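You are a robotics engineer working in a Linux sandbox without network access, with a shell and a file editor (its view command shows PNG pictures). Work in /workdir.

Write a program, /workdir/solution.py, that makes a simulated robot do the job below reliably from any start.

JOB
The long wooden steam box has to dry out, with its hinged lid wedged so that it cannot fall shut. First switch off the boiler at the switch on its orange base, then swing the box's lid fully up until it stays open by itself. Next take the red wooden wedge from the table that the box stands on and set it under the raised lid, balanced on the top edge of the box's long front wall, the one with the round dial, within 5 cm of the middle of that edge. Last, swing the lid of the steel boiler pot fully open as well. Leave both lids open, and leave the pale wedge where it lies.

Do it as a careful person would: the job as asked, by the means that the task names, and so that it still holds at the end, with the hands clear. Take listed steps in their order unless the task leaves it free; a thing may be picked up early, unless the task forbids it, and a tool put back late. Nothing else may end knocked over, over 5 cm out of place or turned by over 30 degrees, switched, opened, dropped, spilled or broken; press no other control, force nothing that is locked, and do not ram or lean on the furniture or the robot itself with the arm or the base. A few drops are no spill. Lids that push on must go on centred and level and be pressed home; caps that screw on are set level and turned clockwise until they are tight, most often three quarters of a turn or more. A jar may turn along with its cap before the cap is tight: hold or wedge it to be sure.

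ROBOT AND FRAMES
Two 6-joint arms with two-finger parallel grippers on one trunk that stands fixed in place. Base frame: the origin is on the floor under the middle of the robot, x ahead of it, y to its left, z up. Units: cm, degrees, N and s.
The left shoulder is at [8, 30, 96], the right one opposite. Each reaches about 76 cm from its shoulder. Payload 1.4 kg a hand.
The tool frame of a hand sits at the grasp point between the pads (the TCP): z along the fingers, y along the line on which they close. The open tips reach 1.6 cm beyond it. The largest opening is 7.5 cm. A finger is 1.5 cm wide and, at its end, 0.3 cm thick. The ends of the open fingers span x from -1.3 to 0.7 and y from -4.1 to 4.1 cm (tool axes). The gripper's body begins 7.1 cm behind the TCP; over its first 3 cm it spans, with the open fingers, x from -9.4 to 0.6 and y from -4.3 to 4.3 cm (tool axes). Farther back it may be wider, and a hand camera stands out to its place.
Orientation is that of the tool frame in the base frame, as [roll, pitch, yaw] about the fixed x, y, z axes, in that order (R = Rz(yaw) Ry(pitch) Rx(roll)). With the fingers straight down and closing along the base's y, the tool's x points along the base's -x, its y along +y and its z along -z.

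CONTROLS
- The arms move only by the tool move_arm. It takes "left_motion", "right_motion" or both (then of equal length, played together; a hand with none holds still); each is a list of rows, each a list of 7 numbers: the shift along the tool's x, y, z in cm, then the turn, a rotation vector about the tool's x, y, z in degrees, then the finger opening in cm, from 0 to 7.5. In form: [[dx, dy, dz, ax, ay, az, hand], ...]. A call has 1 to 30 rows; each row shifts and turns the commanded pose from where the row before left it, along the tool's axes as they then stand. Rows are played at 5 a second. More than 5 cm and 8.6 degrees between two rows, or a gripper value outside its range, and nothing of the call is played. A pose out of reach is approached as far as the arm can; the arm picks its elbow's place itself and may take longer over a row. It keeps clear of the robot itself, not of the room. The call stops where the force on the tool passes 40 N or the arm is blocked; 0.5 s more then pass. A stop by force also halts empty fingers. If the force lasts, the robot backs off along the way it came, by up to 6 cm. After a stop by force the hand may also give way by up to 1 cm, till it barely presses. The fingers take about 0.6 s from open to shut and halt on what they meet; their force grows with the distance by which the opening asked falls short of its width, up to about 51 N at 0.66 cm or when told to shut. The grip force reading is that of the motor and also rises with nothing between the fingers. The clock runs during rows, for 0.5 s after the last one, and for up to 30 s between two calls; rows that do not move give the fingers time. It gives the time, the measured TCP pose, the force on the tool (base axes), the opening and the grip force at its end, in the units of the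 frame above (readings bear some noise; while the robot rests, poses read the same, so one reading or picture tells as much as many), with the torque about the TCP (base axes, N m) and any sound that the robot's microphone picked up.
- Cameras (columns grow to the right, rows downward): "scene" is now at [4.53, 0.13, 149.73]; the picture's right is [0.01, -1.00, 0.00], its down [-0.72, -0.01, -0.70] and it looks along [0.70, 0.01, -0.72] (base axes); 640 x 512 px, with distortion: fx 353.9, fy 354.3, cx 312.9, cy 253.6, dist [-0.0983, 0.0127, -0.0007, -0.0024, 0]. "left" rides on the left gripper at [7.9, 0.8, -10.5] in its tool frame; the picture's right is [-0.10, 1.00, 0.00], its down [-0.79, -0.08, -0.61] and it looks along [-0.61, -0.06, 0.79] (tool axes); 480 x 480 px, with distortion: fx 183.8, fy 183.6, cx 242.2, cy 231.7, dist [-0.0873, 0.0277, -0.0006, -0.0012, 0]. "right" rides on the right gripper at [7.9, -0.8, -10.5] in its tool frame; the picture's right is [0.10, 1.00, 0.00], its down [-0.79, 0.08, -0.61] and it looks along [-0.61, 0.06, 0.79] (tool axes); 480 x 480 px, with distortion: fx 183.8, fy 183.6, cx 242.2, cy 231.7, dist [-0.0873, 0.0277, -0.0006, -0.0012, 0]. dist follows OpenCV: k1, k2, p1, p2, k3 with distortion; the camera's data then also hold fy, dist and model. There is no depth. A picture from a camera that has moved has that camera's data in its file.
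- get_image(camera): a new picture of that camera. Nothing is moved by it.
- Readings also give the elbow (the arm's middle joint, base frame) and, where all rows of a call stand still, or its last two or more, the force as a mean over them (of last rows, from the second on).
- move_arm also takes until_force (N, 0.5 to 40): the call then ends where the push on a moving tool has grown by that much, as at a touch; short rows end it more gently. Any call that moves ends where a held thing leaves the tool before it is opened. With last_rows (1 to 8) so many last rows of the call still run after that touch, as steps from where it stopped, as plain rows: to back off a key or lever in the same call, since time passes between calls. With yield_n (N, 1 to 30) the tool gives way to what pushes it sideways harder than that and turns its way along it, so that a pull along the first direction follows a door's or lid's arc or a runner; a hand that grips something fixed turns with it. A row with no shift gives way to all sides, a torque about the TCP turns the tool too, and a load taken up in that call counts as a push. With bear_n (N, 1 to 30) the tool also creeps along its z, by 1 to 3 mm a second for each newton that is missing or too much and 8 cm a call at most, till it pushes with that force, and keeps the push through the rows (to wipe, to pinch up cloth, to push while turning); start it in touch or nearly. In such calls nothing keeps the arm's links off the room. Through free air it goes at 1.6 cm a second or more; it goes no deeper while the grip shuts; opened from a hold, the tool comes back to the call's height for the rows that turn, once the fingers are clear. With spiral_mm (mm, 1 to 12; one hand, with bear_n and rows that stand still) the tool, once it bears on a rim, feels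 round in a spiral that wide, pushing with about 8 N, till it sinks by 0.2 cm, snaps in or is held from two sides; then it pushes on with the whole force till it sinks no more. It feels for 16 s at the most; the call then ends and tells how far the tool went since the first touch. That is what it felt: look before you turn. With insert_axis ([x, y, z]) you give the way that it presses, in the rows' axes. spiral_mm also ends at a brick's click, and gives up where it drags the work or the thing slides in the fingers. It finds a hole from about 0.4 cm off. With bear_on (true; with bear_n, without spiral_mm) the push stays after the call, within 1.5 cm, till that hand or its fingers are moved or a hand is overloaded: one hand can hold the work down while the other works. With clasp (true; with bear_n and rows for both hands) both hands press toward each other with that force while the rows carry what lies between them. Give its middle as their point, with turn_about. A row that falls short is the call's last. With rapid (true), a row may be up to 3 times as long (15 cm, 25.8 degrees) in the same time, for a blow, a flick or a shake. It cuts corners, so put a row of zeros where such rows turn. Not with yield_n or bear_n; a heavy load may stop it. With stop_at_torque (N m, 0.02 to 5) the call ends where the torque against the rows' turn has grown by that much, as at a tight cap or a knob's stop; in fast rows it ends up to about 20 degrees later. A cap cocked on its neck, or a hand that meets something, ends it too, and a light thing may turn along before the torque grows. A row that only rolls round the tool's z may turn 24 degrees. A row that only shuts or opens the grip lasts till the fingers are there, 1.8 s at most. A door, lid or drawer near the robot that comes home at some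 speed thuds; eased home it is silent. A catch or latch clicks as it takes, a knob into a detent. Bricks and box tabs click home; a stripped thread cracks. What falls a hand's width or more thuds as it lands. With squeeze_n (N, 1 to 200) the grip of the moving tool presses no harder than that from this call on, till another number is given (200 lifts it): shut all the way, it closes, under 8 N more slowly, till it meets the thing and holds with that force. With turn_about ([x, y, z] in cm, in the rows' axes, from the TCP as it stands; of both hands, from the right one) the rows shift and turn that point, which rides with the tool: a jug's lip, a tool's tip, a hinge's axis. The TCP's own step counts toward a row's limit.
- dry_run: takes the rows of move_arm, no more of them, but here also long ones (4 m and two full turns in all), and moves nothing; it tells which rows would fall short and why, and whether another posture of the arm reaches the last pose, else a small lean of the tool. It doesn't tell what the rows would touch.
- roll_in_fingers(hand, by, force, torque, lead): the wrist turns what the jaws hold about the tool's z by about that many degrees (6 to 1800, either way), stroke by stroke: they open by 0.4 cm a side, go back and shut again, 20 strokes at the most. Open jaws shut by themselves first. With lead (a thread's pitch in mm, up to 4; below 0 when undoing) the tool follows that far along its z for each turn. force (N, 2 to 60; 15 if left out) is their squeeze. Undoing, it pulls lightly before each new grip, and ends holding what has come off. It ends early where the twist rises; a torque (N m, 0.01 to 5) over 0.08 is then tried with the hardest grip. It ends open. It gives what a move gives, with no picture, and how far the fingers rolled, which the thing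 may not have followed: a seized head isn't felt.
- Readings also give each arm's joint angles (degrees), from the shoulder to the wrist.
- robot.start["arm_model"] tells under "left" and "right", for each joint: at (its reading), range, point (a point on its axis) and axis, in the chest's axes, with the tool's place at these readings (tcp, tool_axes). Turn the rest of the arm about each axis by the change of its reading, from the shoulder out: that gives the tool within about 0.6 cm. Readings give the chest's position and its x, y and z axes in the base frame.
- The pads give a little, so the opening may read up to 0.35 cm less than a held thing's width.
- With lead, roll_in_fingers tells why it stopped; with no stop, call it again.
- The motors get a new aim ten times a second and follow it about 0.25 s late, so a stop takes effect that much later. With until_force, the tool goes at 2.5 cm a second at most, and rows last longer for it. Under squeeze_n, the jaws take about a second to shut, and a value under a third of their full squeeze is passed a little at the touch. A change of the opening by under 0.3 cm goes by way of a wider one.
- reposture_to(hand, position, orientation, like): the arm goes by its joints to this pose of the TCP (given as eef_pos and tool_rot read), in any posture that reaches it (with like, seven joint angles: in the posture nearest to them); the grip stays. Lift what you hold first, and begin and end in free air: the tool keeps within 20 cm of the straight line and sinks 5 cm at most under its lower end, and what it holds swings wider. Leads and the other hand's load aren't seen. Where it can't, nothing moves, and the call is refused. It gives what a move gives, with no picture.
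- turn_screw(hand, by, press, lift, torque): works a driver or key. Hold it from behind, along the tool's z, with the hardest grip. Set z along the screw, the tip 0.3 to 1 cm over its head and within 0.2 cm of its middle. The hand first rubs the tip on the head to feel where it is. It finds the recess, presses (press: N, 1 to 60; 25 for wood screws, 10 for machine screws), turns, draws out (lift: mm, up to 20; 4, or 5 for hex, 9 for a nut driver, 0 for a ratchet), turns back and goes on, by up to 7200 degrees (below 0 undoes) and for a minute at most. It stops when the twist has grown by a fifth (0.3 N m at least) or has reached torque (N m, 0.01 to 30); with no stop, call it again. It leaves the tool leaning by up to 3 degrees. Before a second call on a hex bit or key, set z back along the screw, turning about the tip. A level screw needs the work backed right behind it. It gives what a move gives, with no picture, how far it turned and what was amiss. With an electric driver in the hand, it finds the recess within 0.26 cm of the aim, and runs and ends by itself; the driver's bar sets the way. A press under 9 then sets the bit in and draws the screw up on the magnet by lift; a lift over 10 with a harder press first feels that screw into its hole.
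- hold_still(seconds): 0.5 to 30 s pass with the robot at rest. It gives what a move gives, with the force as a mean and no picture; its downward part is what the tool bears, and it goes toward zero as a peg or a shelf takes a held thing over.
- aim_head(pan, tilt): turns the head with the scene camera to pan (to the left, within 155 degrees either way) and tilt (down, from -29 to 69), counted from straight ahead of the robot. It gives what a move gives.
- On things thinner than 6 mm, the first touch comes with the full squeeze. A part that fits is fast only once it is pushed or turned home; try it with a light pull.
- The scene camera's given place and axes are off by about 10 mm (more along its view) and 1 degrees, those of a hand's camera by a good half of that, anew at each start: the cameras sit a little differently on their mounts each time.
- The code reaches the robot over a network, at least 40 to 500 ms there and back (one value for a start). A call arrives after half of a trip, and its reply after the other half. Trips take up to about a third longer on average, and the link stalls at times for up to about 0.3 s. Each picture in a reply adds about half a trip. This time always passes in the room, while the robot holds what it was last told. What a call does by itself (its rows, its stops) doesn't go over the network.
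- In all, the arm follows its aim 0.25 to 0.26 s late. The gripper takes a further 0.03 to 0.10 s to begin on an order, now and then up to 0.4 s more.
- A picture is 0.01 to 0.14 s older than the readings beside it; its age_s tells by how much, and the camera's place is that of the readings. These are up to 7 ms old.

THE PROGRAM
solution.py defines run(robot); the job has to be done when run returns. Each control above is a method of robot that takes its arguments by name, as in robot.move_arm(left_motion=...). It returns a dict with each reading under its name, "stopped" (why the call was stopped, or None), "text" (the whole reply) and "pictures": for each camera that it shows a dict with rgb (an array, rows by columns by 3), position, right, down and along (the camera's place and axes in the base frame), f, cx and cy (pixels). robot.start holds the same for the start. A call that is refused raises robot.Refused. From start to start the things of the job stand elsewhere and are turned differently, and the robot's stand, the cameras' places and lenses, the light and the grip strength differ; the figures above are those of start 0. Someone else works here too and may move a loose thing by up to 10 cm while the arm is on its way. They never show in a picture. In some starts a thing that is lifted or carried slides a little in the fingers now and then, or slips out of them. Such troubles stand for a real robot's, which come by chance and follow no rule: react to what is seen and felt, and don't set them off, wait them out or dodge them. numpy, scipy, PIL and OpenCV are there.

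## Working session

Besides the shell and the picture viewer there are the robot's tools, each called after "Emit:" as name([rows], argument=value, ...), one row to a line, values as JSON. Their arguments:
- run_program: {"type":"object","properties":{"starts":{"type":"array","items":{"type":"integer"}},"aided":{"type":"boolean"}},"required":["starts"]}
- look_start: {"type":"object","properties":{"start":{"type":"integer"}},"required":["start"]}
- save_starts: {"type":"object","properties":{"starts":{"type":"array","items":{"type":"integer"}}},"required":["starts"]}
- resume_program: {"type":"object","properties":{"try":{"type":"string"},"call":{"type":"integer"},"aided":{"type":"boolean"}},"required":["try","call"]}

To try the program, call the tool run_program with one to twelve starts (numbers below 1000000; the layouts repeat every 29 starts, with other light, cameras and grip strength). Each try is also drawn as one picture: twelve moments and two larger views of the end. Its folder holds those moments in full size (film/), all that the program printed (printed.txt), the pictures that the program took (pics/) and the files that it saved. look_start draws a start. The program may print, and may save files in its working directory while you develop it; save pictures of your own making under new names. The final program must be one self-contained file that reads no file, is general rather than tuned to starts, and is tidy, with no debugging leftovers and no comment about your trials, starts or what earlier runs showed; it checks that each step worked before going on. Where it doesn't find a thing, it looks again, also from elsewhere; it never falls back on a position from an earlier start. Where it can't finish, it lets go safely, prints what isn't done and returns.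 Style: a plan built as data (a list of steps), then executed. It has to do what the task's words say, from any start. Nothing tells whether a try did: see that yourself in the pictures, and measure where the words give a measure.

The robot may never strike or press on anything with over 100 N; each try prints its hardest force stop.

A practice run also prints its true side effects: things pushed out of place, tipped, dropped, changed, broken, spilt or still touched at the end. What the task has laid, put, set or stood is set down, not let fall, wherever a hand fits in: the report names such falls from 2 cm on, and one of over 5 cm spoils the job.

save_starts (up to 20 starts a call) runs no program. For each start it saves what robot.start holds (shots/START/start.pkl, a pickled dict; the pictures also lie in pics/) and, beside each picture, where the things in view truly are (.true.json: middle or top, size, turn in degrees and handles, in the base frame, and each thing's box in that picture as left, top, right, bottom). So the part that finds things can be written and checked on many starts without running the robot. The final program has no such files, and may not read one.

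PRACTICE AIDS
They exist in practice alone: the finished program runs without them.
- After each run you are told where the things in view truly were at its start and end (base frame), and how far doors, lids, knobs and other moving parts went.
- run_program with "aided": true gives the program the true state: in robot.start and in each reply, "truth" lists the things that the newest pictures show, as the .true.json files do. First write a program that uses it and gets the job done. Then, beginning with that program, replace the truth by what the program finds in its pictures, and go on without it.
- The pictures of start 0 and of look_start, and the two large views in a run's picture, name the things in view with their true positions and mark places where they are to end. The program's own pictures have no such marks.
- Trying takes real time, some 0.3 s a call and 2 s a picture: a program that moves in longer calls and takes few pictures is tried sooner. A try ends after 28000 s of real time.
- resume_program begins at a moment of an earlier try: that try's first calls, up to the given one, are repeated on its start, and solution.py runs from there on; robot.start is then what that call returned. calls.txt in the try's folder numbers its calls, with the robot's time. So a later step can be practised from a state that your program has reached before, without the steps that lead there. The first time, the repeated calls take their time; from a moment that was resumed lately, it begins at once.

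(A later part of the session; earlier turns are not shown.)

```bash
cd /workdir; cat > /tmp/a.py <<'E'
import json,pickle,numpy as np
from PIL import Image
ims=[]
for s in range(29):
    T={}
    for c in ('scene','left','right'):
        for t in json.load(open(f'shots/{s}/pics/000_{c}.true.json'))['things']: T[t['name']]=t
    d=pickle.load(open(f'shots/{s}/start.pkl','rb'))
    print(s,'head',d['head pan, tilt'],d['pictures']['scene']['position'],d['pictures']['scene']['f'],d['pictures']['left']['f'],'chest',d['chest position'],'L',d['left_eef_pos'],'R',d['right_eef_pos'])
    for n,t in sorted(T.items()):
        print('    ',n,{k:v for k,v in t.items() if k not in('name','box','moves','shut_open')})
    ims.append(d['pictures']['scene']['rgb'])
for k in range(0,29,6):
    g=ims[k:k+6]
    while len(g)<6:g.append(np.zeros_like(g[0]))
    Image.fromarray(np.vstack([np.hstack(g[:3]),np.hstack(g[3:])])).save(f'/tmp/m{k//6}.png')
E
python3 /tmp/a.py
```

```text
0 head [0.8, 45.7] [4.5300e+00 1.3000e-01 1.4973e+02] 353.9 183.8 chest [0.02, 0.01, 96.0] L [39.49, 30.09, 88.95] R [39.64, -30.01, 88.41]
     boiler lid {'centre': [62.7, -23.0, 94.7], 'handles': [[59.0, -23.0, 97.8]], 'axis': [0.0, 1.0, 0.0], 'pivot': [71.5, -23.0, 94.5], 'now': -0.0}
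     padauk wedge {'centre': [46.2, 37.8, 73.5], 'size': [3.0, 10.0, 2.2], 'yaw': 0.0, 'tilt': 0, 'foot_top_z': [72.4, 74.6]}
     pine wedge {'centre': [46.5, -3.2, 73.5], 'size': [3.0, 10.0, 2.2], 'yaw': 0.0, 'tilt': 0, 'foot_top_z': [72.4, 74.6]}
     steam boiler switch {'centre': [47.9, -23.0, 77.9], 'handles': [[47.1, -23.0, 78.3]], 'axis': [0.0, 1.0, 0.0], 'pivot': [49.7, -23.0, 77.2], 'now': 50.0}
     steam box lid {'centre': [62.9, 18.0, 86.0], 'handles': [[54.0, 18.0, 90.5]], 'axis': [0.0, 1.0, 0.0], 'pivot': [75.3, 5.0, 86.9], 'now': -0.0}
1 head [-6.7, 48.5] [  4.18  -1.03 149.29] 388.0 183.8 chest [-0.01, 0.01, 96.0] L [39.75, 29.89, 88.68] R [39.45, -30.31, 88.56]
     boiler lid {'centre': [57.7, -33.0, 94.7], 'handles': [[54.0, -33.0, 97.8]], 'axis': [0.0, 1.0, 0.0], 'pivot': [66.5, -33.0, 94.5], 'now': -0.0}
     padauk wedge {'centre': [41.2, 29.9, 73.5], 'size': [3.0, 10.0, 2.2], 'yaw': 0.0, 'tilt': 0, 'foot_top_z': [72.4, 74.6]}
     pine wedge {'centre': [41.5, -11.1, 73.5], 'size': [3.0, 10.0, 2.2], 'yaw': 0.0, 'tilt': 0, 'foot_top_z': [72.4, 74.6]}
     steam boiler switch {'centre': [42.9, -33.0, 77.9], 'handles': [[42.1, -33.0, 78.3]], 'axis': [0.0, 1.0, 0.0], 'pivot': [44.7, -33.0, 77.2], 'now': 50.0}
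     steam box lid {'centre': [57.9, 8.0, 86.0], 'handles': [[49.0, 8.0, 90.5]], 'axis': [0.0, 1.0, 0.0], 'pivot': [70.3, -5.0, 86.9], 'now': -0.0}
2 head [4.9, 51.6] [  3.85   0.73 148.82] 347.5 183.8 chest [0.0, 0.01, 96.0] L [39.39, 29.75, 89.25] R [39.8, -30.31, 88.43]
     boiler lid {'centre': [62.7, -28.0, 94.7], 'handles': [[59.0, -28.0, 97.8]], 'axis': [0.0, 1.0, 0.0], 'pivot': [71.5, -28.0, 94.5], 'now': -0.0}
     padauk wedge {'centre': [46.2, 34.3, 73.5], 'size': [3.0, 10.0, 2.2], 'yaw': 0.0, 'tilt': 0, 'foot_top_z': [72.4, 74.6]}
     pine wedge {'centre': [46.5, -6.7, 73.5], 'size': [3.0, 10.0, 2.2], 'yaw': 0.0, 'tilt': 0, 'foot_top_z': [72.4, 74.6]}
     steam boiler switch {'centre': [47.9, -28.0, 77.9], 'handles': [[47.1, -28.0, 78.3]], 'axis': [0.0, 1.0, 0.0], 'pivot': [49.7, -28.0, 77.2], 'now': 50.0}
     steam box lid {'centre': [62.9, 13.0, 86.0], 'handles': [[54.0, 13.0, 90.5]], 'axis': [0.0, 1.0, 0.0], 'pivot': [75.3, 0.0, 86.9], 'now': -0.0}
3 head [2.1, 44.7] [  4.61   0.34 149.88] 386.7 183.8 chest [0.0, 0.0, 96.01] L [39.69, 29.8, 88.69] R [39.92, -29.78, 88.63]
     boiler lid {'centre': [57.7, -28.0, 94.7], 'handles': [[54.0, -28.0, 97.8]], 'axis': [0.0, 1.0, 0.0], 'pivot': [66.5, -28.0, 94.5], 'now': -0.0}
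     padauk wedge {'centre': [41.2, 25.0, 73.5], 'size': [3.0, 10.0, 2.2], 'yaw': 0.0, 'tilt': 0, 'foot_top_z': [72.4, 74.6]}
     pine wedge {'centre': [41.5, -16.0, 73.5], 'size': [3.0, 10.0, 2.2], 'yaw': 0.0, 'tilt': 0, 'foot_top_z': [72.4, 74.6]}
     steam boiler switch {'centre': [42.9, -28.0, 77.9], 'handles': [[42.1, -28.0, 78.3]], 'axis': [0.0, 1.0, 0.0], 'pivot': [44.7, -28.0, 77.2], 'now': 50.0}
     steam box lid {'centre': [57.9, 13.0, 86.0], 'handles': [[49.0, 13.0, 90.5]], 'axis': [0.0, 1.0, 0.0], 'pivot': [70.3, 0.0, 86.9], 'now': -0.0}
4 head [2.3, 45.7] [  4.52   0.35 149.72] 370.0 183.8 chest [0.01, 0.0, 96.01] L [39.67, 29.96, 88.54] R [39.7, -29.84, 88.44]
     boiler lid {'centre': [62.7, -28.0, 94.7], 'handles': [[59.0, -28.0, 97.8]], 'axis': [0.0, 1.0, 0.0], 'pivot': [71.5, -28.0, 94.5], 'now': -0.0}
     padauk wedge {'centre': [46.2, 21.5, 73.5], 'size': [3.0, 10.0, 2.2], 'yaw': 0.0, 'tilt': 0, 'foot_top_z': [72.4, 74.6]}
     pine wedge {'centre': [46.5, -19.5, 73.5], 'size': [3.0, 10.0, 2.2], 'yaw': 0.0, 'tilt': 0, 'foot_top_z': [72.4, 74.6]}
     steam boiler switch {'centre': [47.9, -28.0, 77.9], 'handles': [[47.1, -28.0, 78.3]], 'axis': [0.0, 1.0, 0.0], 'pivot': [49.7, -28.0, 77.2], 'now': 50.0}
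     steam box lid {'centre': [62.9, 13.0, 86.0], 'handles': [[54.0, 13.0, 90.5]], 'axis': [0.0, 1.0, 0.0], 'pivot': [75.3, 0.0, 86.9], 'now': -0.0}
5 head [1.9, 45.7] [  4.53   0.31 149.74] 390.5 183.8 chest [-0.0, 0.0, 96.0] L [39.86, 30.05, 88.48] R [39.81, -30.06, 88.44]
     boiler lid {'centre': [62.7, -28.0, 94.7], 'handles': [[59.0, -28.0, 97.8]], 'axis': [0.0, 1.0, 0.0], 'pivot': [71.5, -28.0, 94.5], 'now': -0.0}
     padauk wedge {'centre': [46.2, 24.4, 73.5], 'size': [3.0, 10.0, 2.2], 'yaw': 0.0, 'tilt': 0, 'foot_top_z': [72.4, 74.6]}
     pine wedge {'centre': [46.5, -16.6, 73.5], 'size': [3.0, 10.0, 2.2], 'yaw': 0.0, 'tilt': 0, 'foot_top_z': [72.4, 74.6]}
     steam boiler switch {'centre': [47.9, -28.0, 77.9], 'handles': [[47.1, -28.0, 78.3]], 'axis': [0.0, 1.0, 0.0], 'pivot': [49.7, -28.0, 77.2], 'now': 50.0}
     steam box lid {'centre': [62.9, 13.0, 86.0], 'handles': [[54.0, 13.0, 90.5]], 'axis': [0.0, 1.0, 0.0], 'pivot': [75.3, 0.0, 86.9], 'now': -0.0}
6 head [4.0, 51.7] [  3.85   0.59 148.8 ] 340.3 183.8 chest [-0.0, -0.02, 96.02] L [39.78, 29.91, 88.59] R [39.69, -29.9, 88.47]
     boiler lid {'centre': [62.7, -28.0, 94.7], 'handles': [[59.0, -28.0, 97.8]], 'axis': [0.0, 1.0, 0.0], 'pivot': [71.5, -28.0, 94.5], 'now': -0.0}
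     padauk wedge {'centre': [46.2, 20.7, 73.5], 'size': [3.0, 10.0, 2.2], 'yaw': 0.0, 'tilt': 0, 'foot_top_z': [72.4, 74.6]}
     pine wedge {'centre': [46.5, -20.3, 73.5], 'size': [3.0, 10.0, 2.2], 'yaw': 0.0, 'tilt': 0, 'foot_top_z': [72.4, 74.6]}
     steam boiler switch {'centre': [47.9, -28.0, 77.9], 'handles': [[47.1, -28.0, 78.3]], 'axis': [0.0, 1.0, 0.0], 'pivot': [49.7, -28.0, 77.2], 'now': 50.0}
     steam box lid {'centre': [62.9, 13.0, 86.0], 'handles': [[54.0, 13.0, 90.5]], 'axis': [0.0, 1.0, 0.0], 'pivot': [75.3, 0.0, 86.9], 'now': -0.0}
7 head [8.0, 45.4] [  4.47   1.27 149.78] 320.5 183.8 chest [0.01, 0.01, 96.01] L [39.29, 30.07, 89.06] R [39.39, -30.02, 88.48]
     boiler lid {'centre': [62.7, -28.0, 94.7], 'handles': [[59.0, -28.0, 97.8]], 'axis': [0.0, 1.0, 0.0], 'pivot': [71.5, -28.0, 94.5], 'now': -0.0}
     padauk wedge {'centre': [46.2, 27.0, 73.5], 'size': [3.0, 10.0, 2.2], 'yaw': 0.0, 'tilt': 0, 'foot_top_z': [72.4, 74.6]}
     pine wedge {'centre': [46.5, -14.0, 73.5], 'size': [3.0, 10.0, 2.2], 'yaw': 0.0, 'tilt': 0, 'foot_top_z': [72.4, 74.6]}
     steam boiler switch {'centre': [47.9, -28.0, 77.9], 'handles': [[47.1, -28.0, 78.3]], 'axis': [0.0, 1.0, 0.0], 'pivot': [49.7, -28.0, 77.2], 'now': 50.0}
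     steam box lid {'centre': [62.9, 13.0, 86.0], 'handles': [[54.0, 13.0, 90.5]], 'axis': [0.0, 1.0, 0.0], 'pivot': [75.3, 0.0, 86.9], 'now': -0.0}
8 head [2.7, 50.9] [  3.95   0.41 148.92] 351.7 183.8 chest [0.02, 0.02, 96.0] L [39.76, 30.31, 88.55] R [39.67, -30.0, 88.45]
     boiler lid {'centre': [57.7, -28.0, 94.7], 'handles': [[54.0, -28.0, 97.8]], 'axis': [0.0, 1.0, 0.0], 'pivot': [66.5, -28.0, 94.5], 'now': -0.0}
     padauk wedge {'centre': [41.2, 26.0, 73.5], 'size': [3.0, 10.0, 2.2], 'yaw': 0.0, 'tilt': 0, 'foot_top_z': [72.4, 74.6]}
     pine wedge {'centre': [41.5, -15.0, 73.5], 'size': [3.0, 10.0, 2.2], 'yaw': 0.0, 'tilt': 0, 'foot_top_z': [72.4, 74.6]}
     steam boiler switch {'centre': [42.9, -28.0, 77.9], 'handles': [[42.1, -28.0, 78.3]], 'axis': [0.0, 1.0, 0.0], 'pivot': [44.7, -28.0, 77.2], 'now': 50.0}
     steam box lid {'centre': [57.9, 13.0, 86.0], 'handles': [[49.0, 13.0, 90.5]], 'axis': [0.0, 1.0, 0.0], 'pivot': [70.3, 0.0, 86.9], 'now': -0.0}
9 head [-1.3, 51.4] [  3.91  -0.19 148.86] 360.2 183.8 chest [0.01, -0.01, 96.02] L [39.76, 30.17, 88.58] R [39.48, -30.2, 88.6]
     boiler lid {'centre': [57.7, -28.0, 94.7], 'handles': [[54.0, -28.0, 97.8]], 'axis': [0.0, 1.0, 0.0], 'pivot': [66.5, -28.0, 94.5], 'now': -0.0}
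     padauk wedge {'centre': [41.2, 35.4, 73.5], 'size': [3.0, 10.0, 2.2], 'yaw': 0.0, 'tilt': 0, 'foot_top_z': [72.4, 74.6]}
     pine wedge {'centre': [41.5, -5.6, 73.5], 'size': [3.0, 10.0, 2.2], 'yaw': 0.0, 'tilt': 0, 'foot_top_z': [72.4, 74.6]}
     steam boiler switch {'centre': [42.9, -28.0, 77.9], 'handles': [[42.1, -28.0, 78.3]], 'axis': [0.0, 1.0, 0.0], 'pivot': [44.7, -28.0, 77.2], 'now': 50.0}
     steam box lid {'centre': [57.9, 13.0, 86.0], 'handles': [[49.0, 13.0, 90.5]], 'axis': [0.0, 1.0, 0.0], 'pivot': [70.3, 0.0, 86.9], 'now': -0.0}
10 head [11.3, 53.0] [  3.56   1.63 148.62] 317.5 183.8 chest [-0.01, 0.0, 96.02] L [39.9, 29.66, 88.55] R [39.66, -30.22, 88.43]
     boiler lid {'centre': [62.7, -23.0, 94.7], 'handles': [[59.0, -23.0, 97.8]], 'axis': [0.0, 1.0, 0.0], 'pivot': [71.5, -23.0, 94.5], 'now': -0.0}
     padauk wedge {'centre': [46.2, 25.4, 73.5], 'size': [3.0, 10.0, 2.2], 'yaw': 0.0, 'tilt': 0, 'foot_top_z': [72.4, 74.6]}
     pine wedge {'centre': [46.5, -15.6, 73.5], 'size': [3.0, 10.0, 2.2], 'yaw': 0.0, 'tilt': 0, 'foot_top_z': [72.4, 74.6]}
     steam boiler switch {'centre': [47.9, -23.0, 77.9], 'handles': [[47.1, -23.0, 78.3]], 'axis': [0.0, 1.0, 0.0], 'pivot': [49.7, -23.0, 77.2], 'now': 50.0}
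     steam box lid {'centre': [62.9, 18.0, 86.0], 'handles': [[54.0, 18.0, 90.5]], 'axis': [0.0, 1.0, 0.0], 'pivot': [75.3, 5.0, 86.9], 'now': -0.0}
11 head [7.4, 51.7] [  3.81   1.1  148.81] 324.4 183.8 chest [0.0, 0.02, 95.98] L [39.61, 29.79, 88.82] R [39.77, -30.04, 88.49]
     boiler lid {'centre': [62.7, -28.0, 94.7], 'handles': [[59.0, -28.0, 97.8]], 'axis': [0.0, 1.0, 0.0], 'pivot': [71.5, -28.0, 94.5], 'now': -0.0}
     padauk wedge {'centre': [46.2, 36.0, 73.5], 'size': [3.0, 10.0, 2.2], 'yaw': 0.0, 'tilt': 0, 'foot_top_z': [72.4, 74.6]}
     pine wedge {'centre': [46.5, -5.0, 73.5], 'size': [3.0, 10.0, 2.2], 'yaw': 0.0, 'tilt': 0, 'foot_top_z': [72.4, 74.6]}
     steam boiler switch {'centre': [47.9, -28.0, 77.9], 'handles': [[47.1, -28.0, 78.3]], 'axis': [0.0, 1.0, 0.0], 'pivot': [49.7, -28.0, 77.2], 'now': 50.0}
     steam box lid {'centre': [62.9, 13.0, 86.0], 'handles': [[54.0, 13.0, 90.5]], 'axis': [0.0, 1.0, 0.0], 'pivot': [75.3, 0.0, 86.9], 'now': -0.0}
12 head [3.5, 49.5] [  4.12   0.53 149.14] 384.5 183.8 chest [0.01, -0.01, 95.99] L [39.81, 29.95, 88.58] R [39.8, -30.01, 88.45]
     boiler lid {'centre': [62.7, -18.0, 94.7], 'handles': [[59.0, -18.0, 97.8]], 'axis': [0.0, 1.0, 0.0], 'pivot': [71.5, -18.0, 94.5], 'now': -0.0}
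     padauk wedge {'centre': [46.2, 30.2, 73.5], 'size': [3.0, 10.0, 2.2], 'yaw': 0.0, 'tilt': 0, 'foot_top_z': [72.4, 74.6]}
     pine wedge {'centre': [46.5, -10.8, 73.5], 'size': [3.0, 10.0, 2.2], 'yaw': 0.0, 'tilt': 0, 'foot_top_z': [72.4, 74.6]}
     steam boiler switch {'centre': [47.9, -18.0, 77.9], 'handles': [[47.1, -18.0, 78.3]], 'axis': [0.0, 1.0, 0.0], 'pivot': [49.7, -18.0, 77.2], 'now': 50.0}
     steam box lid {'centre': [62.9, 23.0, 86.0], 'handles': [[54.0, 23.0, 90.5]], 'axis': [0.0, 1.0, 0.0], 'pivot': [75.3, 10.0, 86.9], 'now': -0.0}
13 head [5.3, 49.6] [  4.08   0.8  149.12] 326.5 183.8 chest [-0.01, 0.0, 96.03] L [39.81, 29.97, 88.67] R [39.82, -30.04, 88.54]
     boiler lid {'centre': [62.7, -28.0, 94.7], 'handles': [[59.0, -28.0, 97.8]], 'axis': [0.0, 1.0, 0.0], 'pivot': [71.5, -28.0, 94.5], 'now': -0.0}
     padauk wedge {'centre': [46.2, 23.6, 73.5], 'size': [3.0, 10.0, 2.2], 'yaw': 0.0, 'tilt': 0, 'foot_top_z': [72.4, 74.6]}
     pine wedge {'centre': [46.5, -17.4, 73.5], 'size': [3.0, 10.0, 2.2], 'yaw': 0.0, 'tilt': 0, 'foot_top_z': [72.4, 74.6]}
     steam boiler switch {'centre': [47.9, -28.0, 77.9], 'handles': [[47.1, -28.0, 78.3]], 'axis': [0.0, 1.0, 0.0], 'pivot': [49.7, -28.0, 77.2], 'now': 50.0}
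     steam box lid {'centre': [62.9, 13.0, 86.0], 'handles': [[54.0, 13.0, 90.5]], 'axis': [0.0, 1.0, 0.0], 'pivot': [75.3, 0.0, 86.9], 'now': -0.0}
14 head [1.3, 45.3] [  4.57   0.2  149.79] 377.8 183.8 chest [0.0, -0.01, 96.0] L [39.83, 29.98, 88.67] R [39.84, -30.05, 88.55]
     boiler lid {'centre': [62.7, -28.0, 94.7], 'handles': [[59.0, -28.0, 97.8]], 'axis': [0.0, 1.0, 0.0], 'pivot': [71.5, -28.0, 94.5], 'now': -0.0}
     padauk wedge {'centre': [46.2, 25.3, 73.5], 'size': [3.0, 10.0, 2.2], 'yaw': 0.0, 'tilt': 0, 'foot_top_z': [72.4, 74.6]}
     pine wedge {'centre': [46.5, -15.7, 73.5], 'size': [3.0, 10.0, 2.2], 'yaw': 0.0, 'tilt': 0, 'foot_top_z': [72.4, 74.6]}
     steam boiler switch {'centre': [47.9, -28.0, 77.9], 'handles': [[47.1, -28.0, 78.3]], 'axis': [0.0, 1.0, 0.0], 'pivot': [49.7, -28.0, 77.2], 'now': 50.0}
     steam box lid {'centre': [62.9, 13.0, 86.0], 'handles': [[54.0, 13.0, 90.5]], 'axis': [0.0, 1.0, 0.0], 'pivot': [75.3, 0.0, 86.9], 'now': -0.0}
15 head [2.4, 41.7] [  4.9    0.4  150.38] 343.8 183.8 chest [0.01, -0.0, 95.98] L [39.9, 30.1, 88.48] R [39.65, -30.08, 88.42]
     boiler lid {'centre': [62.7, -28.0, 94.7], 'handles': [[59.0, -28.0, 97.8]], 'axis': [0.0, 1.0, 0.0], 'pivot': [71.5, -28.0, 94.5], 'now': -0.0}
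     padauk wedge {'centre': [46.2, 26.0, 73.5], 'size': [3.0, 10.0, 2.2], 'yaw': 0.0, 'tilt': 0, 'foot_top_z': [72.4, 74.6]}
     pine wedge {'centre': [46.5, -15.0, 73.5], 'size': [3.0, 10.0, 2.2], 'yaw': 0.0, 'tilt': 0, 'foot_top_z': [72.4, 74.6]}
     steam boiler switch {'centre': [47.9, -28.0, 77.9], 'handles': [[47.1, -28.0, 78.3]], 'axis': [0.0, 1.0, 0.0], 'pivot': [49.7, -28.0, 77.2], 'now': 50.0}
     steam box lid {'centre': [62.9, 13.0, 86.0], 'handles': [[54.0, 13.0, 90.5]], 'axis': [0.0, 1.0, 0.0], 'pivot': [75.3, 0.0, 86.9], 'now': -0.0}
16 head [1.6, 46.5] [  4.45   0.25 149.61] 343.7 183.8 chest [0.0, -0.01, 96.01] L [39.72, 30.31, 88.55] R [39.81, -30.26, 88.43]
     boiler lid {'centre': [62.7, -28.0, 94.7], 'handles': [[59.0, -28.0, 97.8]], 'axis': [0.0, 1.0, 0.0], 'pivot': [71.5, -28.0, 94.5], 'now': -0.0}
     padauk wedge {'centre': [46.2, 25.5, 73.5], 'size': [3.0, 10.0, 2.2], 'yaw': 0.0, 'tilt': 0, 'foot_top_z': [72.4, 74.6]}
     pine wedge {'centre': [46.5, -15.5, 73.5], 'size': [3.0, 10.0, 2.2], 'yaw': 0.0, 'tilt': 0, 'foot_top_z': [72.4, 74.6]}
     steam boiler switch {'centre': [47.9, -28.0, 77.9], 'handles': [[47.1, -28.0, 78.3]], 'axis': [0.0, 1.0, 0.0], 'pivot': [49.7, -28.0, 77.2], 'now': 50.0}
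     steam box lid {'centre': [62.9, 13.0, 86.0], 'handles': [[54.0, 13.0, 90.5]], 'axis': [0.0, 1.0, 0.0], 'pivot': [75.3, 0.0, 86.9], 'now': -0.0}
17 head [-1.2, 43.0] [  4.78  -0.19 150.16] 390.9 183.8 chest [-0.01, 0.0, 96.0] L [39.72, 29.99, 88.62] R [39.79, -30.27, 88.47]
     boiler lid {'centre': [62.7, -28.0, 94.7], 'handles': [[59.0, -28.0, 97.8]], 'axis': [0.0, 1.0, 0.0], 'pivot': [71.5, -28.0, 94.5], 'now': -0.0}
     padauk wedge {'centre': [46.2, 36.5, 73.5], 'size': [3.0, 10.0, 2.2], 'yaw': 0.0, 'tilt': 0, 'foot_top_z': [72.4, 74.6]}
     pine wedge {'centre': [46.5, -4.5, 73.5], 'size': [3.0, 10.0, 2.2], 'yaw': 0.0, 'tilt': 0, 'foot_top_z': [72.4, 74.6]}
     steam boiler switch {'centre': [47.9, -28.0, 77.9], 'handles': [[47.1, -28.0, 78.3]], 'axis': [0.0, 1.0, 0.0], 'pivot': [49.7, -28.0, 77.2], 'now': 50.0}
     steam box lid {'centre': [62.9, 13.0, 86.0], 'handles': [[54.0, 13.0, 90.5]], 'axis': [0.0, 1.0, 0.0], 'pivot': [75.3, 0.0, 86.9], 'now': -0.0}
18 head [47.7, 47.9] [  1.39   6.59 149.38] 367.0 183.8 chest [0.0, -0.01, 96.0] L [39.72, 30.01, 88.53] R [39.71, -30.25, 88.44]
     boiler lid {'centre': [67.7, 28.1, 94.7], 'handles': [[65.1, 25.5, 97.8]], 'axis': [-0.71, 0.71, 0.0], 'pivot': [73.9, 34.3, 94.5], 'now': -0.0}
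     padauk wedge {'centre': [11.7, 60.7, 73.5], 'size': [3.0, 10.0, 2.2], 'yaw': 45.0, 'tilt': 0, 'foot_top_z': [72.4, 74.6]}
     pine wedge {'centre': [40.9, 31.9, 73.5], 'size': [3.0, 10.0, 2.2], 'yaw': 45.0, 'tilt': 0, 'foot_top_z': [72.4, 74.6]}
     steam boiler switch {'centre': [57.2, 17.6, 77.9], 'handles': [[56.6, 17.0, 78.3]], 'axis': [-0.71, 0.71, 0.0], 'pivot': [58.5, 18.9, 77.2], 'now': 50.0}
     steam box lid {'centre': [38.8, 57.2, 86.0], 'handles': [[32.5, 50.9, 90.5]], 'axis': [-0.71, 0.71, 0.0], 'pivot': [56.8, 56.8, 86.9], 'now': -0.0}
19 head [3.1, 49.8] [  4.08   0.48 149.09] 313.2 183.8 chest [0.01, 0.01, 95.99] L [39.81, 29.95, 88.71] R [39.86, -29.94, 88.6]
     boiler lid {'centre': [57.7, -28.0, 94.7], 'handles': [[54.0, -28.0, 97.8]], 'axis': [0.0, 1.0, 0.0], 'pivot': [66.5, -28.0, 94.5], 'now': -0.0}
     padauk wedge {'centre': [41.2, 22.0, 73.5], 'size': [3.0, 10.0, 2.2], 'yaw': 0.0, 'tilt': 0, 'foot_top_z': [72.4, 74.6]}
     pine wedge {'centre': [41.5, -19.0, 73.5], 'size': [3.0, 10.0, 2.2], 'yaw': 0.0, 'tilt': 0, 'foot_top_z': [72.4, 74.6]}
     steam boiler switch {'centre': [42.9, -28.0, 77.9], 'handles': [[42.1, -28.0, 78.3]], 'axis': [0.0, 1.0, 0.0], 'pivot': [44.7, -28.0, 77.2], 'now': 50.0}
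     steam box lid {'centre': [57.9, 13.0, 86.0], 'handles': [[49.0, 13.0, 90.5]], 'axis': [0.0, 1.0, 0.0], 'pivot': [70.3, 0.0, 86.9], 'now': -0.0}
20 head [4.6, 54.5] [  3.51   0.65 148.39] 332.9 183.8 chest [0.0, -0.0, 96.01] L [39.59, 30.08, 88.73] R [39.85, -30.07, 88.55]
     boiler lid {'centre': [57.7, -28.0, 94.7], 'handles': [[54.0, -28.0, 97.8]], 'axis': [0.0, 1.0, 0.0], 'pivot': [66.5, -28.0, 94.5], 'now': -0.0}
     padauk wedge {'centre': [41.2, 23.1, 73.5], 'size': [3.0, 10.0, 2.2], 'yaw': 0.0, 'tilt': 0, 'foot_top_z': [72.4, 74.6]}
     pine wedge {'centre': [41.5, -17.9, 73.5], 'size': [3.0, 10.0, 2.2], 'yaw': 0.0, 'tilt': 0, 'foot_top_z': [72.4, 74.6]}
     steam boiler switch {'centre': [42.9, -28.0, 77.9], 'handles': [[42.1, -28.0, 78.3]], 'axis': [0.0, 1.0, 0.0], 'pivot': [44.7, -28.0, 77.2], 'now': 50.0}
     steam box lid {'centre': [57.9, 13.0, 86.0], 'handles': [[49.0, 13.0, 90.5]], 'axis': [0.0, 1.0, 0.0], 'pivot': [70.3, 0.0, 86.9], 'now': -0.0}
21 head [8.1, 46.6] [  4.35   1.27 149.59] 387.9 183.8 chest [0.0, 0.0, 96.01] L [39.68, 29.75, 88.58] R [39.68, -29.96, 88.42]
     boiler lid {'centre': [62.7, -23.0, 94.7], 'handles': [[59.0, -23.0, 97.8]], 'axis': [0.0, 1.0, 0.0], 'pivot': [71.5, -23.0, 94.5], 'now': -0.0}
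     padauk wedge {'centre': [46.2, 29.4, 73.5], 'size': [3.0, 10.0, 2.2], 'yaw': 0.0, 'tilt': 0, 'foot_top_z': [72.4, 74.6]}
     pine wedge {'centre': [46.5, -11.6, 73.5], 'size': [3.0, 10.0, 2.2], 'yaw': 0.0, 'tilt': 0, 'foot_top_z': [72.4, 74.6]}
     steam boiler switch {'centre': [47.9, -23.0, 77.9], 'handles': [[47.1, -23.0, 78.3]], 'axis': [0.0, 1.0, 0.0], 'pivot': [49.7, -23.0, 77.2], 'now': 50.0}
     steam box lid {'centre': [62.9, 18.0, 86.0], 'handles': [[54.0, 18.0, 90.5]], 'axis': [0.0, 1.0, 0.0], 'pivot': [75.3, 5.0, 86.9], 'now': -0.0}
22 head [0.3, 46.0] [4.5000e+00 5.0000e-02 1.4968e+02] 313.4 183.8 chest [-0.0, 0.0, 95.98] L [39.8, 29.93, 88.85] R [40.0, -29.94, 88.76]
     boiler lid {'centre': [57.7, -28.0, 94.7], 'handles': [[54.0, -28.0, 97.8]], 'axis': [0.0, 1.0, 0.0], 'pivot': [66.5, -28.0, 94.5], 'now': -0.0}
     padauk wedge {'centre': [41.2, 25.8, 73.5], 'size': [3.0, 10.0, 2.2], 'yaw': 0.0, 'tilt': 0, 'foot_top_z': [72.4, 74.6]}
     pine wedge {'centre': [41.5, -15.2, 73.5], 'size': [3.0, 10.0, 2.2], 'yaw': 0.0, 'tilt': 0, 'foot_top_z': [72.4, 74.6]}
     steam boiler switch {'centre': [42.9, -28.0, 77.9], 'handles': [[42.1, -28.0, 78.3]], 'axis': [0.0, 1.0, 0.0], 'pivot': [44.7, -28.0, 77.2], 'now': 50.0}
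     steam box lid {'centre': [57.9, 13.0, 86.0], 'handles': [[49.0, 13.0, 90.5]], 'axis': [0.0, 1.0, 0.0], 'pivot': [70.3, 0.0, 86.9], 'now': -0.0}
23 head [-4.4, 40.5] [  4.99  -0.73 150.58] 358.6 183.8 chest [0.02, 0.0, 96.0] L [39.83, 29.92, 88.46] R [39.65, -29.78, 88.39]
     boiler lid {'centre': [62.7, -28.0, 94.7], 'handles': [[59.0, -28.0, 97.8]], 'axis': [0.0, 1.0, 0.0], 'pivot': [71.5, -28.0, 94.5], 'now': -0.0}
     padauk wedge {'centre': [46.2, 34.0, 73.5], 'size': [3.0, 10.0, 2.2], 'yaw': 0.0, 'tilt': 0, 'foot_top_z': [72.4, 74.6]}
     pine wedge {'centre': [46.5, -7.0, 73.5], 'size': [3.0, 10.0, 2.2], 'yaw': 0.0, 'tilt': 0, 'foot_top_z': [72.4, 74.6]}
     steam boiler switch {'centre': [47.9, -28.0, 77.9], 'handles': [[47.1, -28.0, 78.3]], 'axis': [0.0, 1.0, 0.0], 'pivot': [49.7, -28.0, 77.2], 'now': 50.0}
     steam box lid {'centre': [62.9, 13.0, 86.0], 'handles': [[54.0, 13.0, 90.5]], 'axis': [0.0, 1.0, 0.0], 'pivot': [75.3, 0.0, 86.9], 'now': -0.0}
24 head [0.6, 39.3] [5.1200e+00 1.0000e-01 1.5078e+02] 324.0 183.8 chest [0.01, -0.0, 96.0] L [39.85, 29.94, 88.63] R [39.74, -30.04, 88.55]
     boiler lid {'centre': [62.7, -28.0, 94.7], 'handles': [[59.0, -28.0, 97.8]], 'axis': [0.0, 1.0, 0.0], 'pivot': [71.5, -28.0, 94.5], 'now': -0.0}
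     padauk wedge {'centre': [46.2, 25.8, 73.5], 'size': [3.0, 10.0, 2.2], 'yaw': 0.0, 'tilt': 0, 'foot_top_z': [72.4, 74.6]}
     pine wedge {'centre': [46.5, -15.2, 73.5], 'size': [3.0, 10.0, 2.2], 'yaw': 0.0, 'tilt': 0, 'foot_top_z': [72.4, 74.6]}
     steam boiler switch {'centre': [47.9, -28.0, 77.9], 'handles': [[47.1, -28.0, 78.3]], 'axis': [0.0, 1.0, 0.0], 'pivot': [49.7, -28.0, 77.2], 'now': 50.0}
     steam box lid {'centre': [62.9, 13.0, 86.0], 'handles': [[54.0, 13.0, 90.5]], 'axis': [0.0, 1.0, 0.0], 'pivot': [75.3, 0.0, 86.9], 'now': -0.0}
25 head [-4.8, 41.5] [  4.89  -0.81 150.41] 355.4 183.8 chest [0.01, -0.0, 96.0] L [39.73, 29.71, 88.67] R [39.83, -29.98, 88.55]
     boiler lid {'centre': [62.7, -28.0, 94.7], 'handles': [[59.0, -28.0, 97.8]], 'axis': [0.0, 1.0, 0.0], 'pivot': [71.5, -28.0, 94.5], 'now': -0.0}
     padauk wedge {'centre': [46.2, 33.5, 73.5], 'size': [3.0, 10.0, 2.2], 'yaw': 0.0, 'tilt': 0, 'foot_top_z': [72.4, 74.6]}
     pine wedge {'centre': [46.5, -7.5, 73.5], 'size': [3.0, 10.0, 2.2], 'yaw': 0.0, 'tilt': 0, 'foot_top_z': [72.4, 74.6]}
     steam boiler switch {'centre': [47.9, -28.0, 77.9], 'handles': [[47.1, -28.0, 78.3]], 'axis': [0.0, 1.0, 0.0], 'pivot': [49.7, -28.0, 77.2], 'now': 50.0}
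     steam box lid {'centre': [62.9, 13.0, 86.0], 'handles': [[54.0, 13.0, 90.5]], 'axis': [0.0, 1.0, 0.0], 'pivot': [75.3, 0.0, 86.9], 'now': -0.0}
26 head [-3.8, 47.3] [  5.08  -0.62 148.65] 389.2 183.8 chest [0.02, -0.01, 96.01] L [39.85, 30.3, 88.56] R [39.43, -29.74, 88.42]
     boiler lid {'centre': [62.7, -38.0, 94.7], 'handles': [[59.0, -38.0, 97.8]], 'axis': [0.0, 1.0, 0.0], 'pivot': [71.5, -38.0, 94.5], 'now': -0.0}
     padauk wedge {'centre': [48.5, 20.0, 73.5], 'size': [3.0, 10.0, 2.2], 'yaw': 0.0, 'tilt': 0, 'foot_top_z': [72.4, 74.6]}
     pine wedge {'centre': [48.8, -21.0, 73.5], 'size': [3.0, 10.0, 2.2], 'yaw': 0.0, 'tilt': 0, 'foot_top_z': [72.4, 74.6]}
     steam boiler switch {'centre': [47.9, -38.0, 77.9], 'handles': [[47.1, -38.0, 78.3]], 'axis': [0.0, 1.0, 0.0], 'pivot': [49.7, -38.0, 77.2], 'now': 50.0}
     steam box lid {'centre': [62.9, 3.0, 86.0], 'handles': [[54.0, 3.0, 90.5]], 'axis': [0.0, 1.0, 0.0], 'pivot': [75.3, -10.0, 86.9], 'now': -0.0}
27 head [1.9, 51.5] [  3.9    0.28 148.84] 358.0 183.8 chest [-0.03, -0.02, 96.01] L [39.77, 30.19, 88.57] R [39.72, -30.06, 88.45]
     boiler lid {'centre': [62.7, -23.0, 94.7], 'handles': [[59.0, -23.0, 97.8]], 'axis': [0.0, 1.0, 0.0], 'pivot': [71.5, -23.0, 94.5], 'now': -0.0}
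     padauk wedge {'centre': [46.2, 28.9, 73.5], 'size': [3.0, 10.0, 2.2], 'yaw': 0.0, 'tilt': 0, 'foot_top_z': [72.4, 74.6]}
     pine wedge {'centre': [46.5, -12.1, 73.5], 'size': [3.0, 10.0, 2.2], 'yaw': 0.0, 'tilt': 0, 'foot_top_z': [72.4, 74.6]}
     steam boiler switch {'centre': [47.9, -23.0, 77.9], 'handles': [[47.1, -23.0, 78.3]], 'axis': [0.0, 1.0, 0.0], 'pivot': [49.7, -23.0, 77.2], 'now': 50.0}
     steam box lid {'centre': [62.9, 18.0, 86.0], 'handles': [[54.0, 18.0, 90.5]], 'axis': [0.0, 1.0, 0.0], 'pivot': [75.3, 5.0, 86.9], 'now': -0.0}
28 head [3.8, 45.2] [  4.56   0.6  149.8 ] 322.1 183.8 chest [0.0, 0.0, 96.0] L [39.73, 30.04, 88.56] R [39.72, -29.85, 88.47]
     boiler lid {'centre': [62.7, -28.0, 94.7], 'handles': [[59.0, -28.0, 97.8]], 'axis': [0.0, 1.0, 0.0], 'pivot': [71.5, -28.0, 94.5], 'now': -0.0}
     padauk wedge {'centre': [46.2, 33.8, 73.5], 'size': [3.0, 10.0, 2.2], 'yaw': 0.0, 'tilt': 0, 'foot_top_z': [72.4, 74.6]}
     pine wedge {'centre': [46.5, -7.2, 73.5], 'size': [3.0, 10.0, 2.2], 'yaw': 0.0, 'tilt': 0, 'foot_top_z': [72.4, 74.6]}
     steam boiler switch {'centre': [47.9, -28.0, 77.9], 'handles': [[47.1, -28.0, 78.3]], 'axis': [0.0, 1.0, 0.0], 'pivot': [49.7, -28.0, 77.2], 'now': 50.0}
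     steam box lid {'centre': [62.9, 13.0, 86.0], 'handles': [[54.0, 13.0, 90.5]], 'axis': [0.0, 1.0, 0.0], 'pivot': [75.3, 0.0, 86.9], 'now': -0.0}
```

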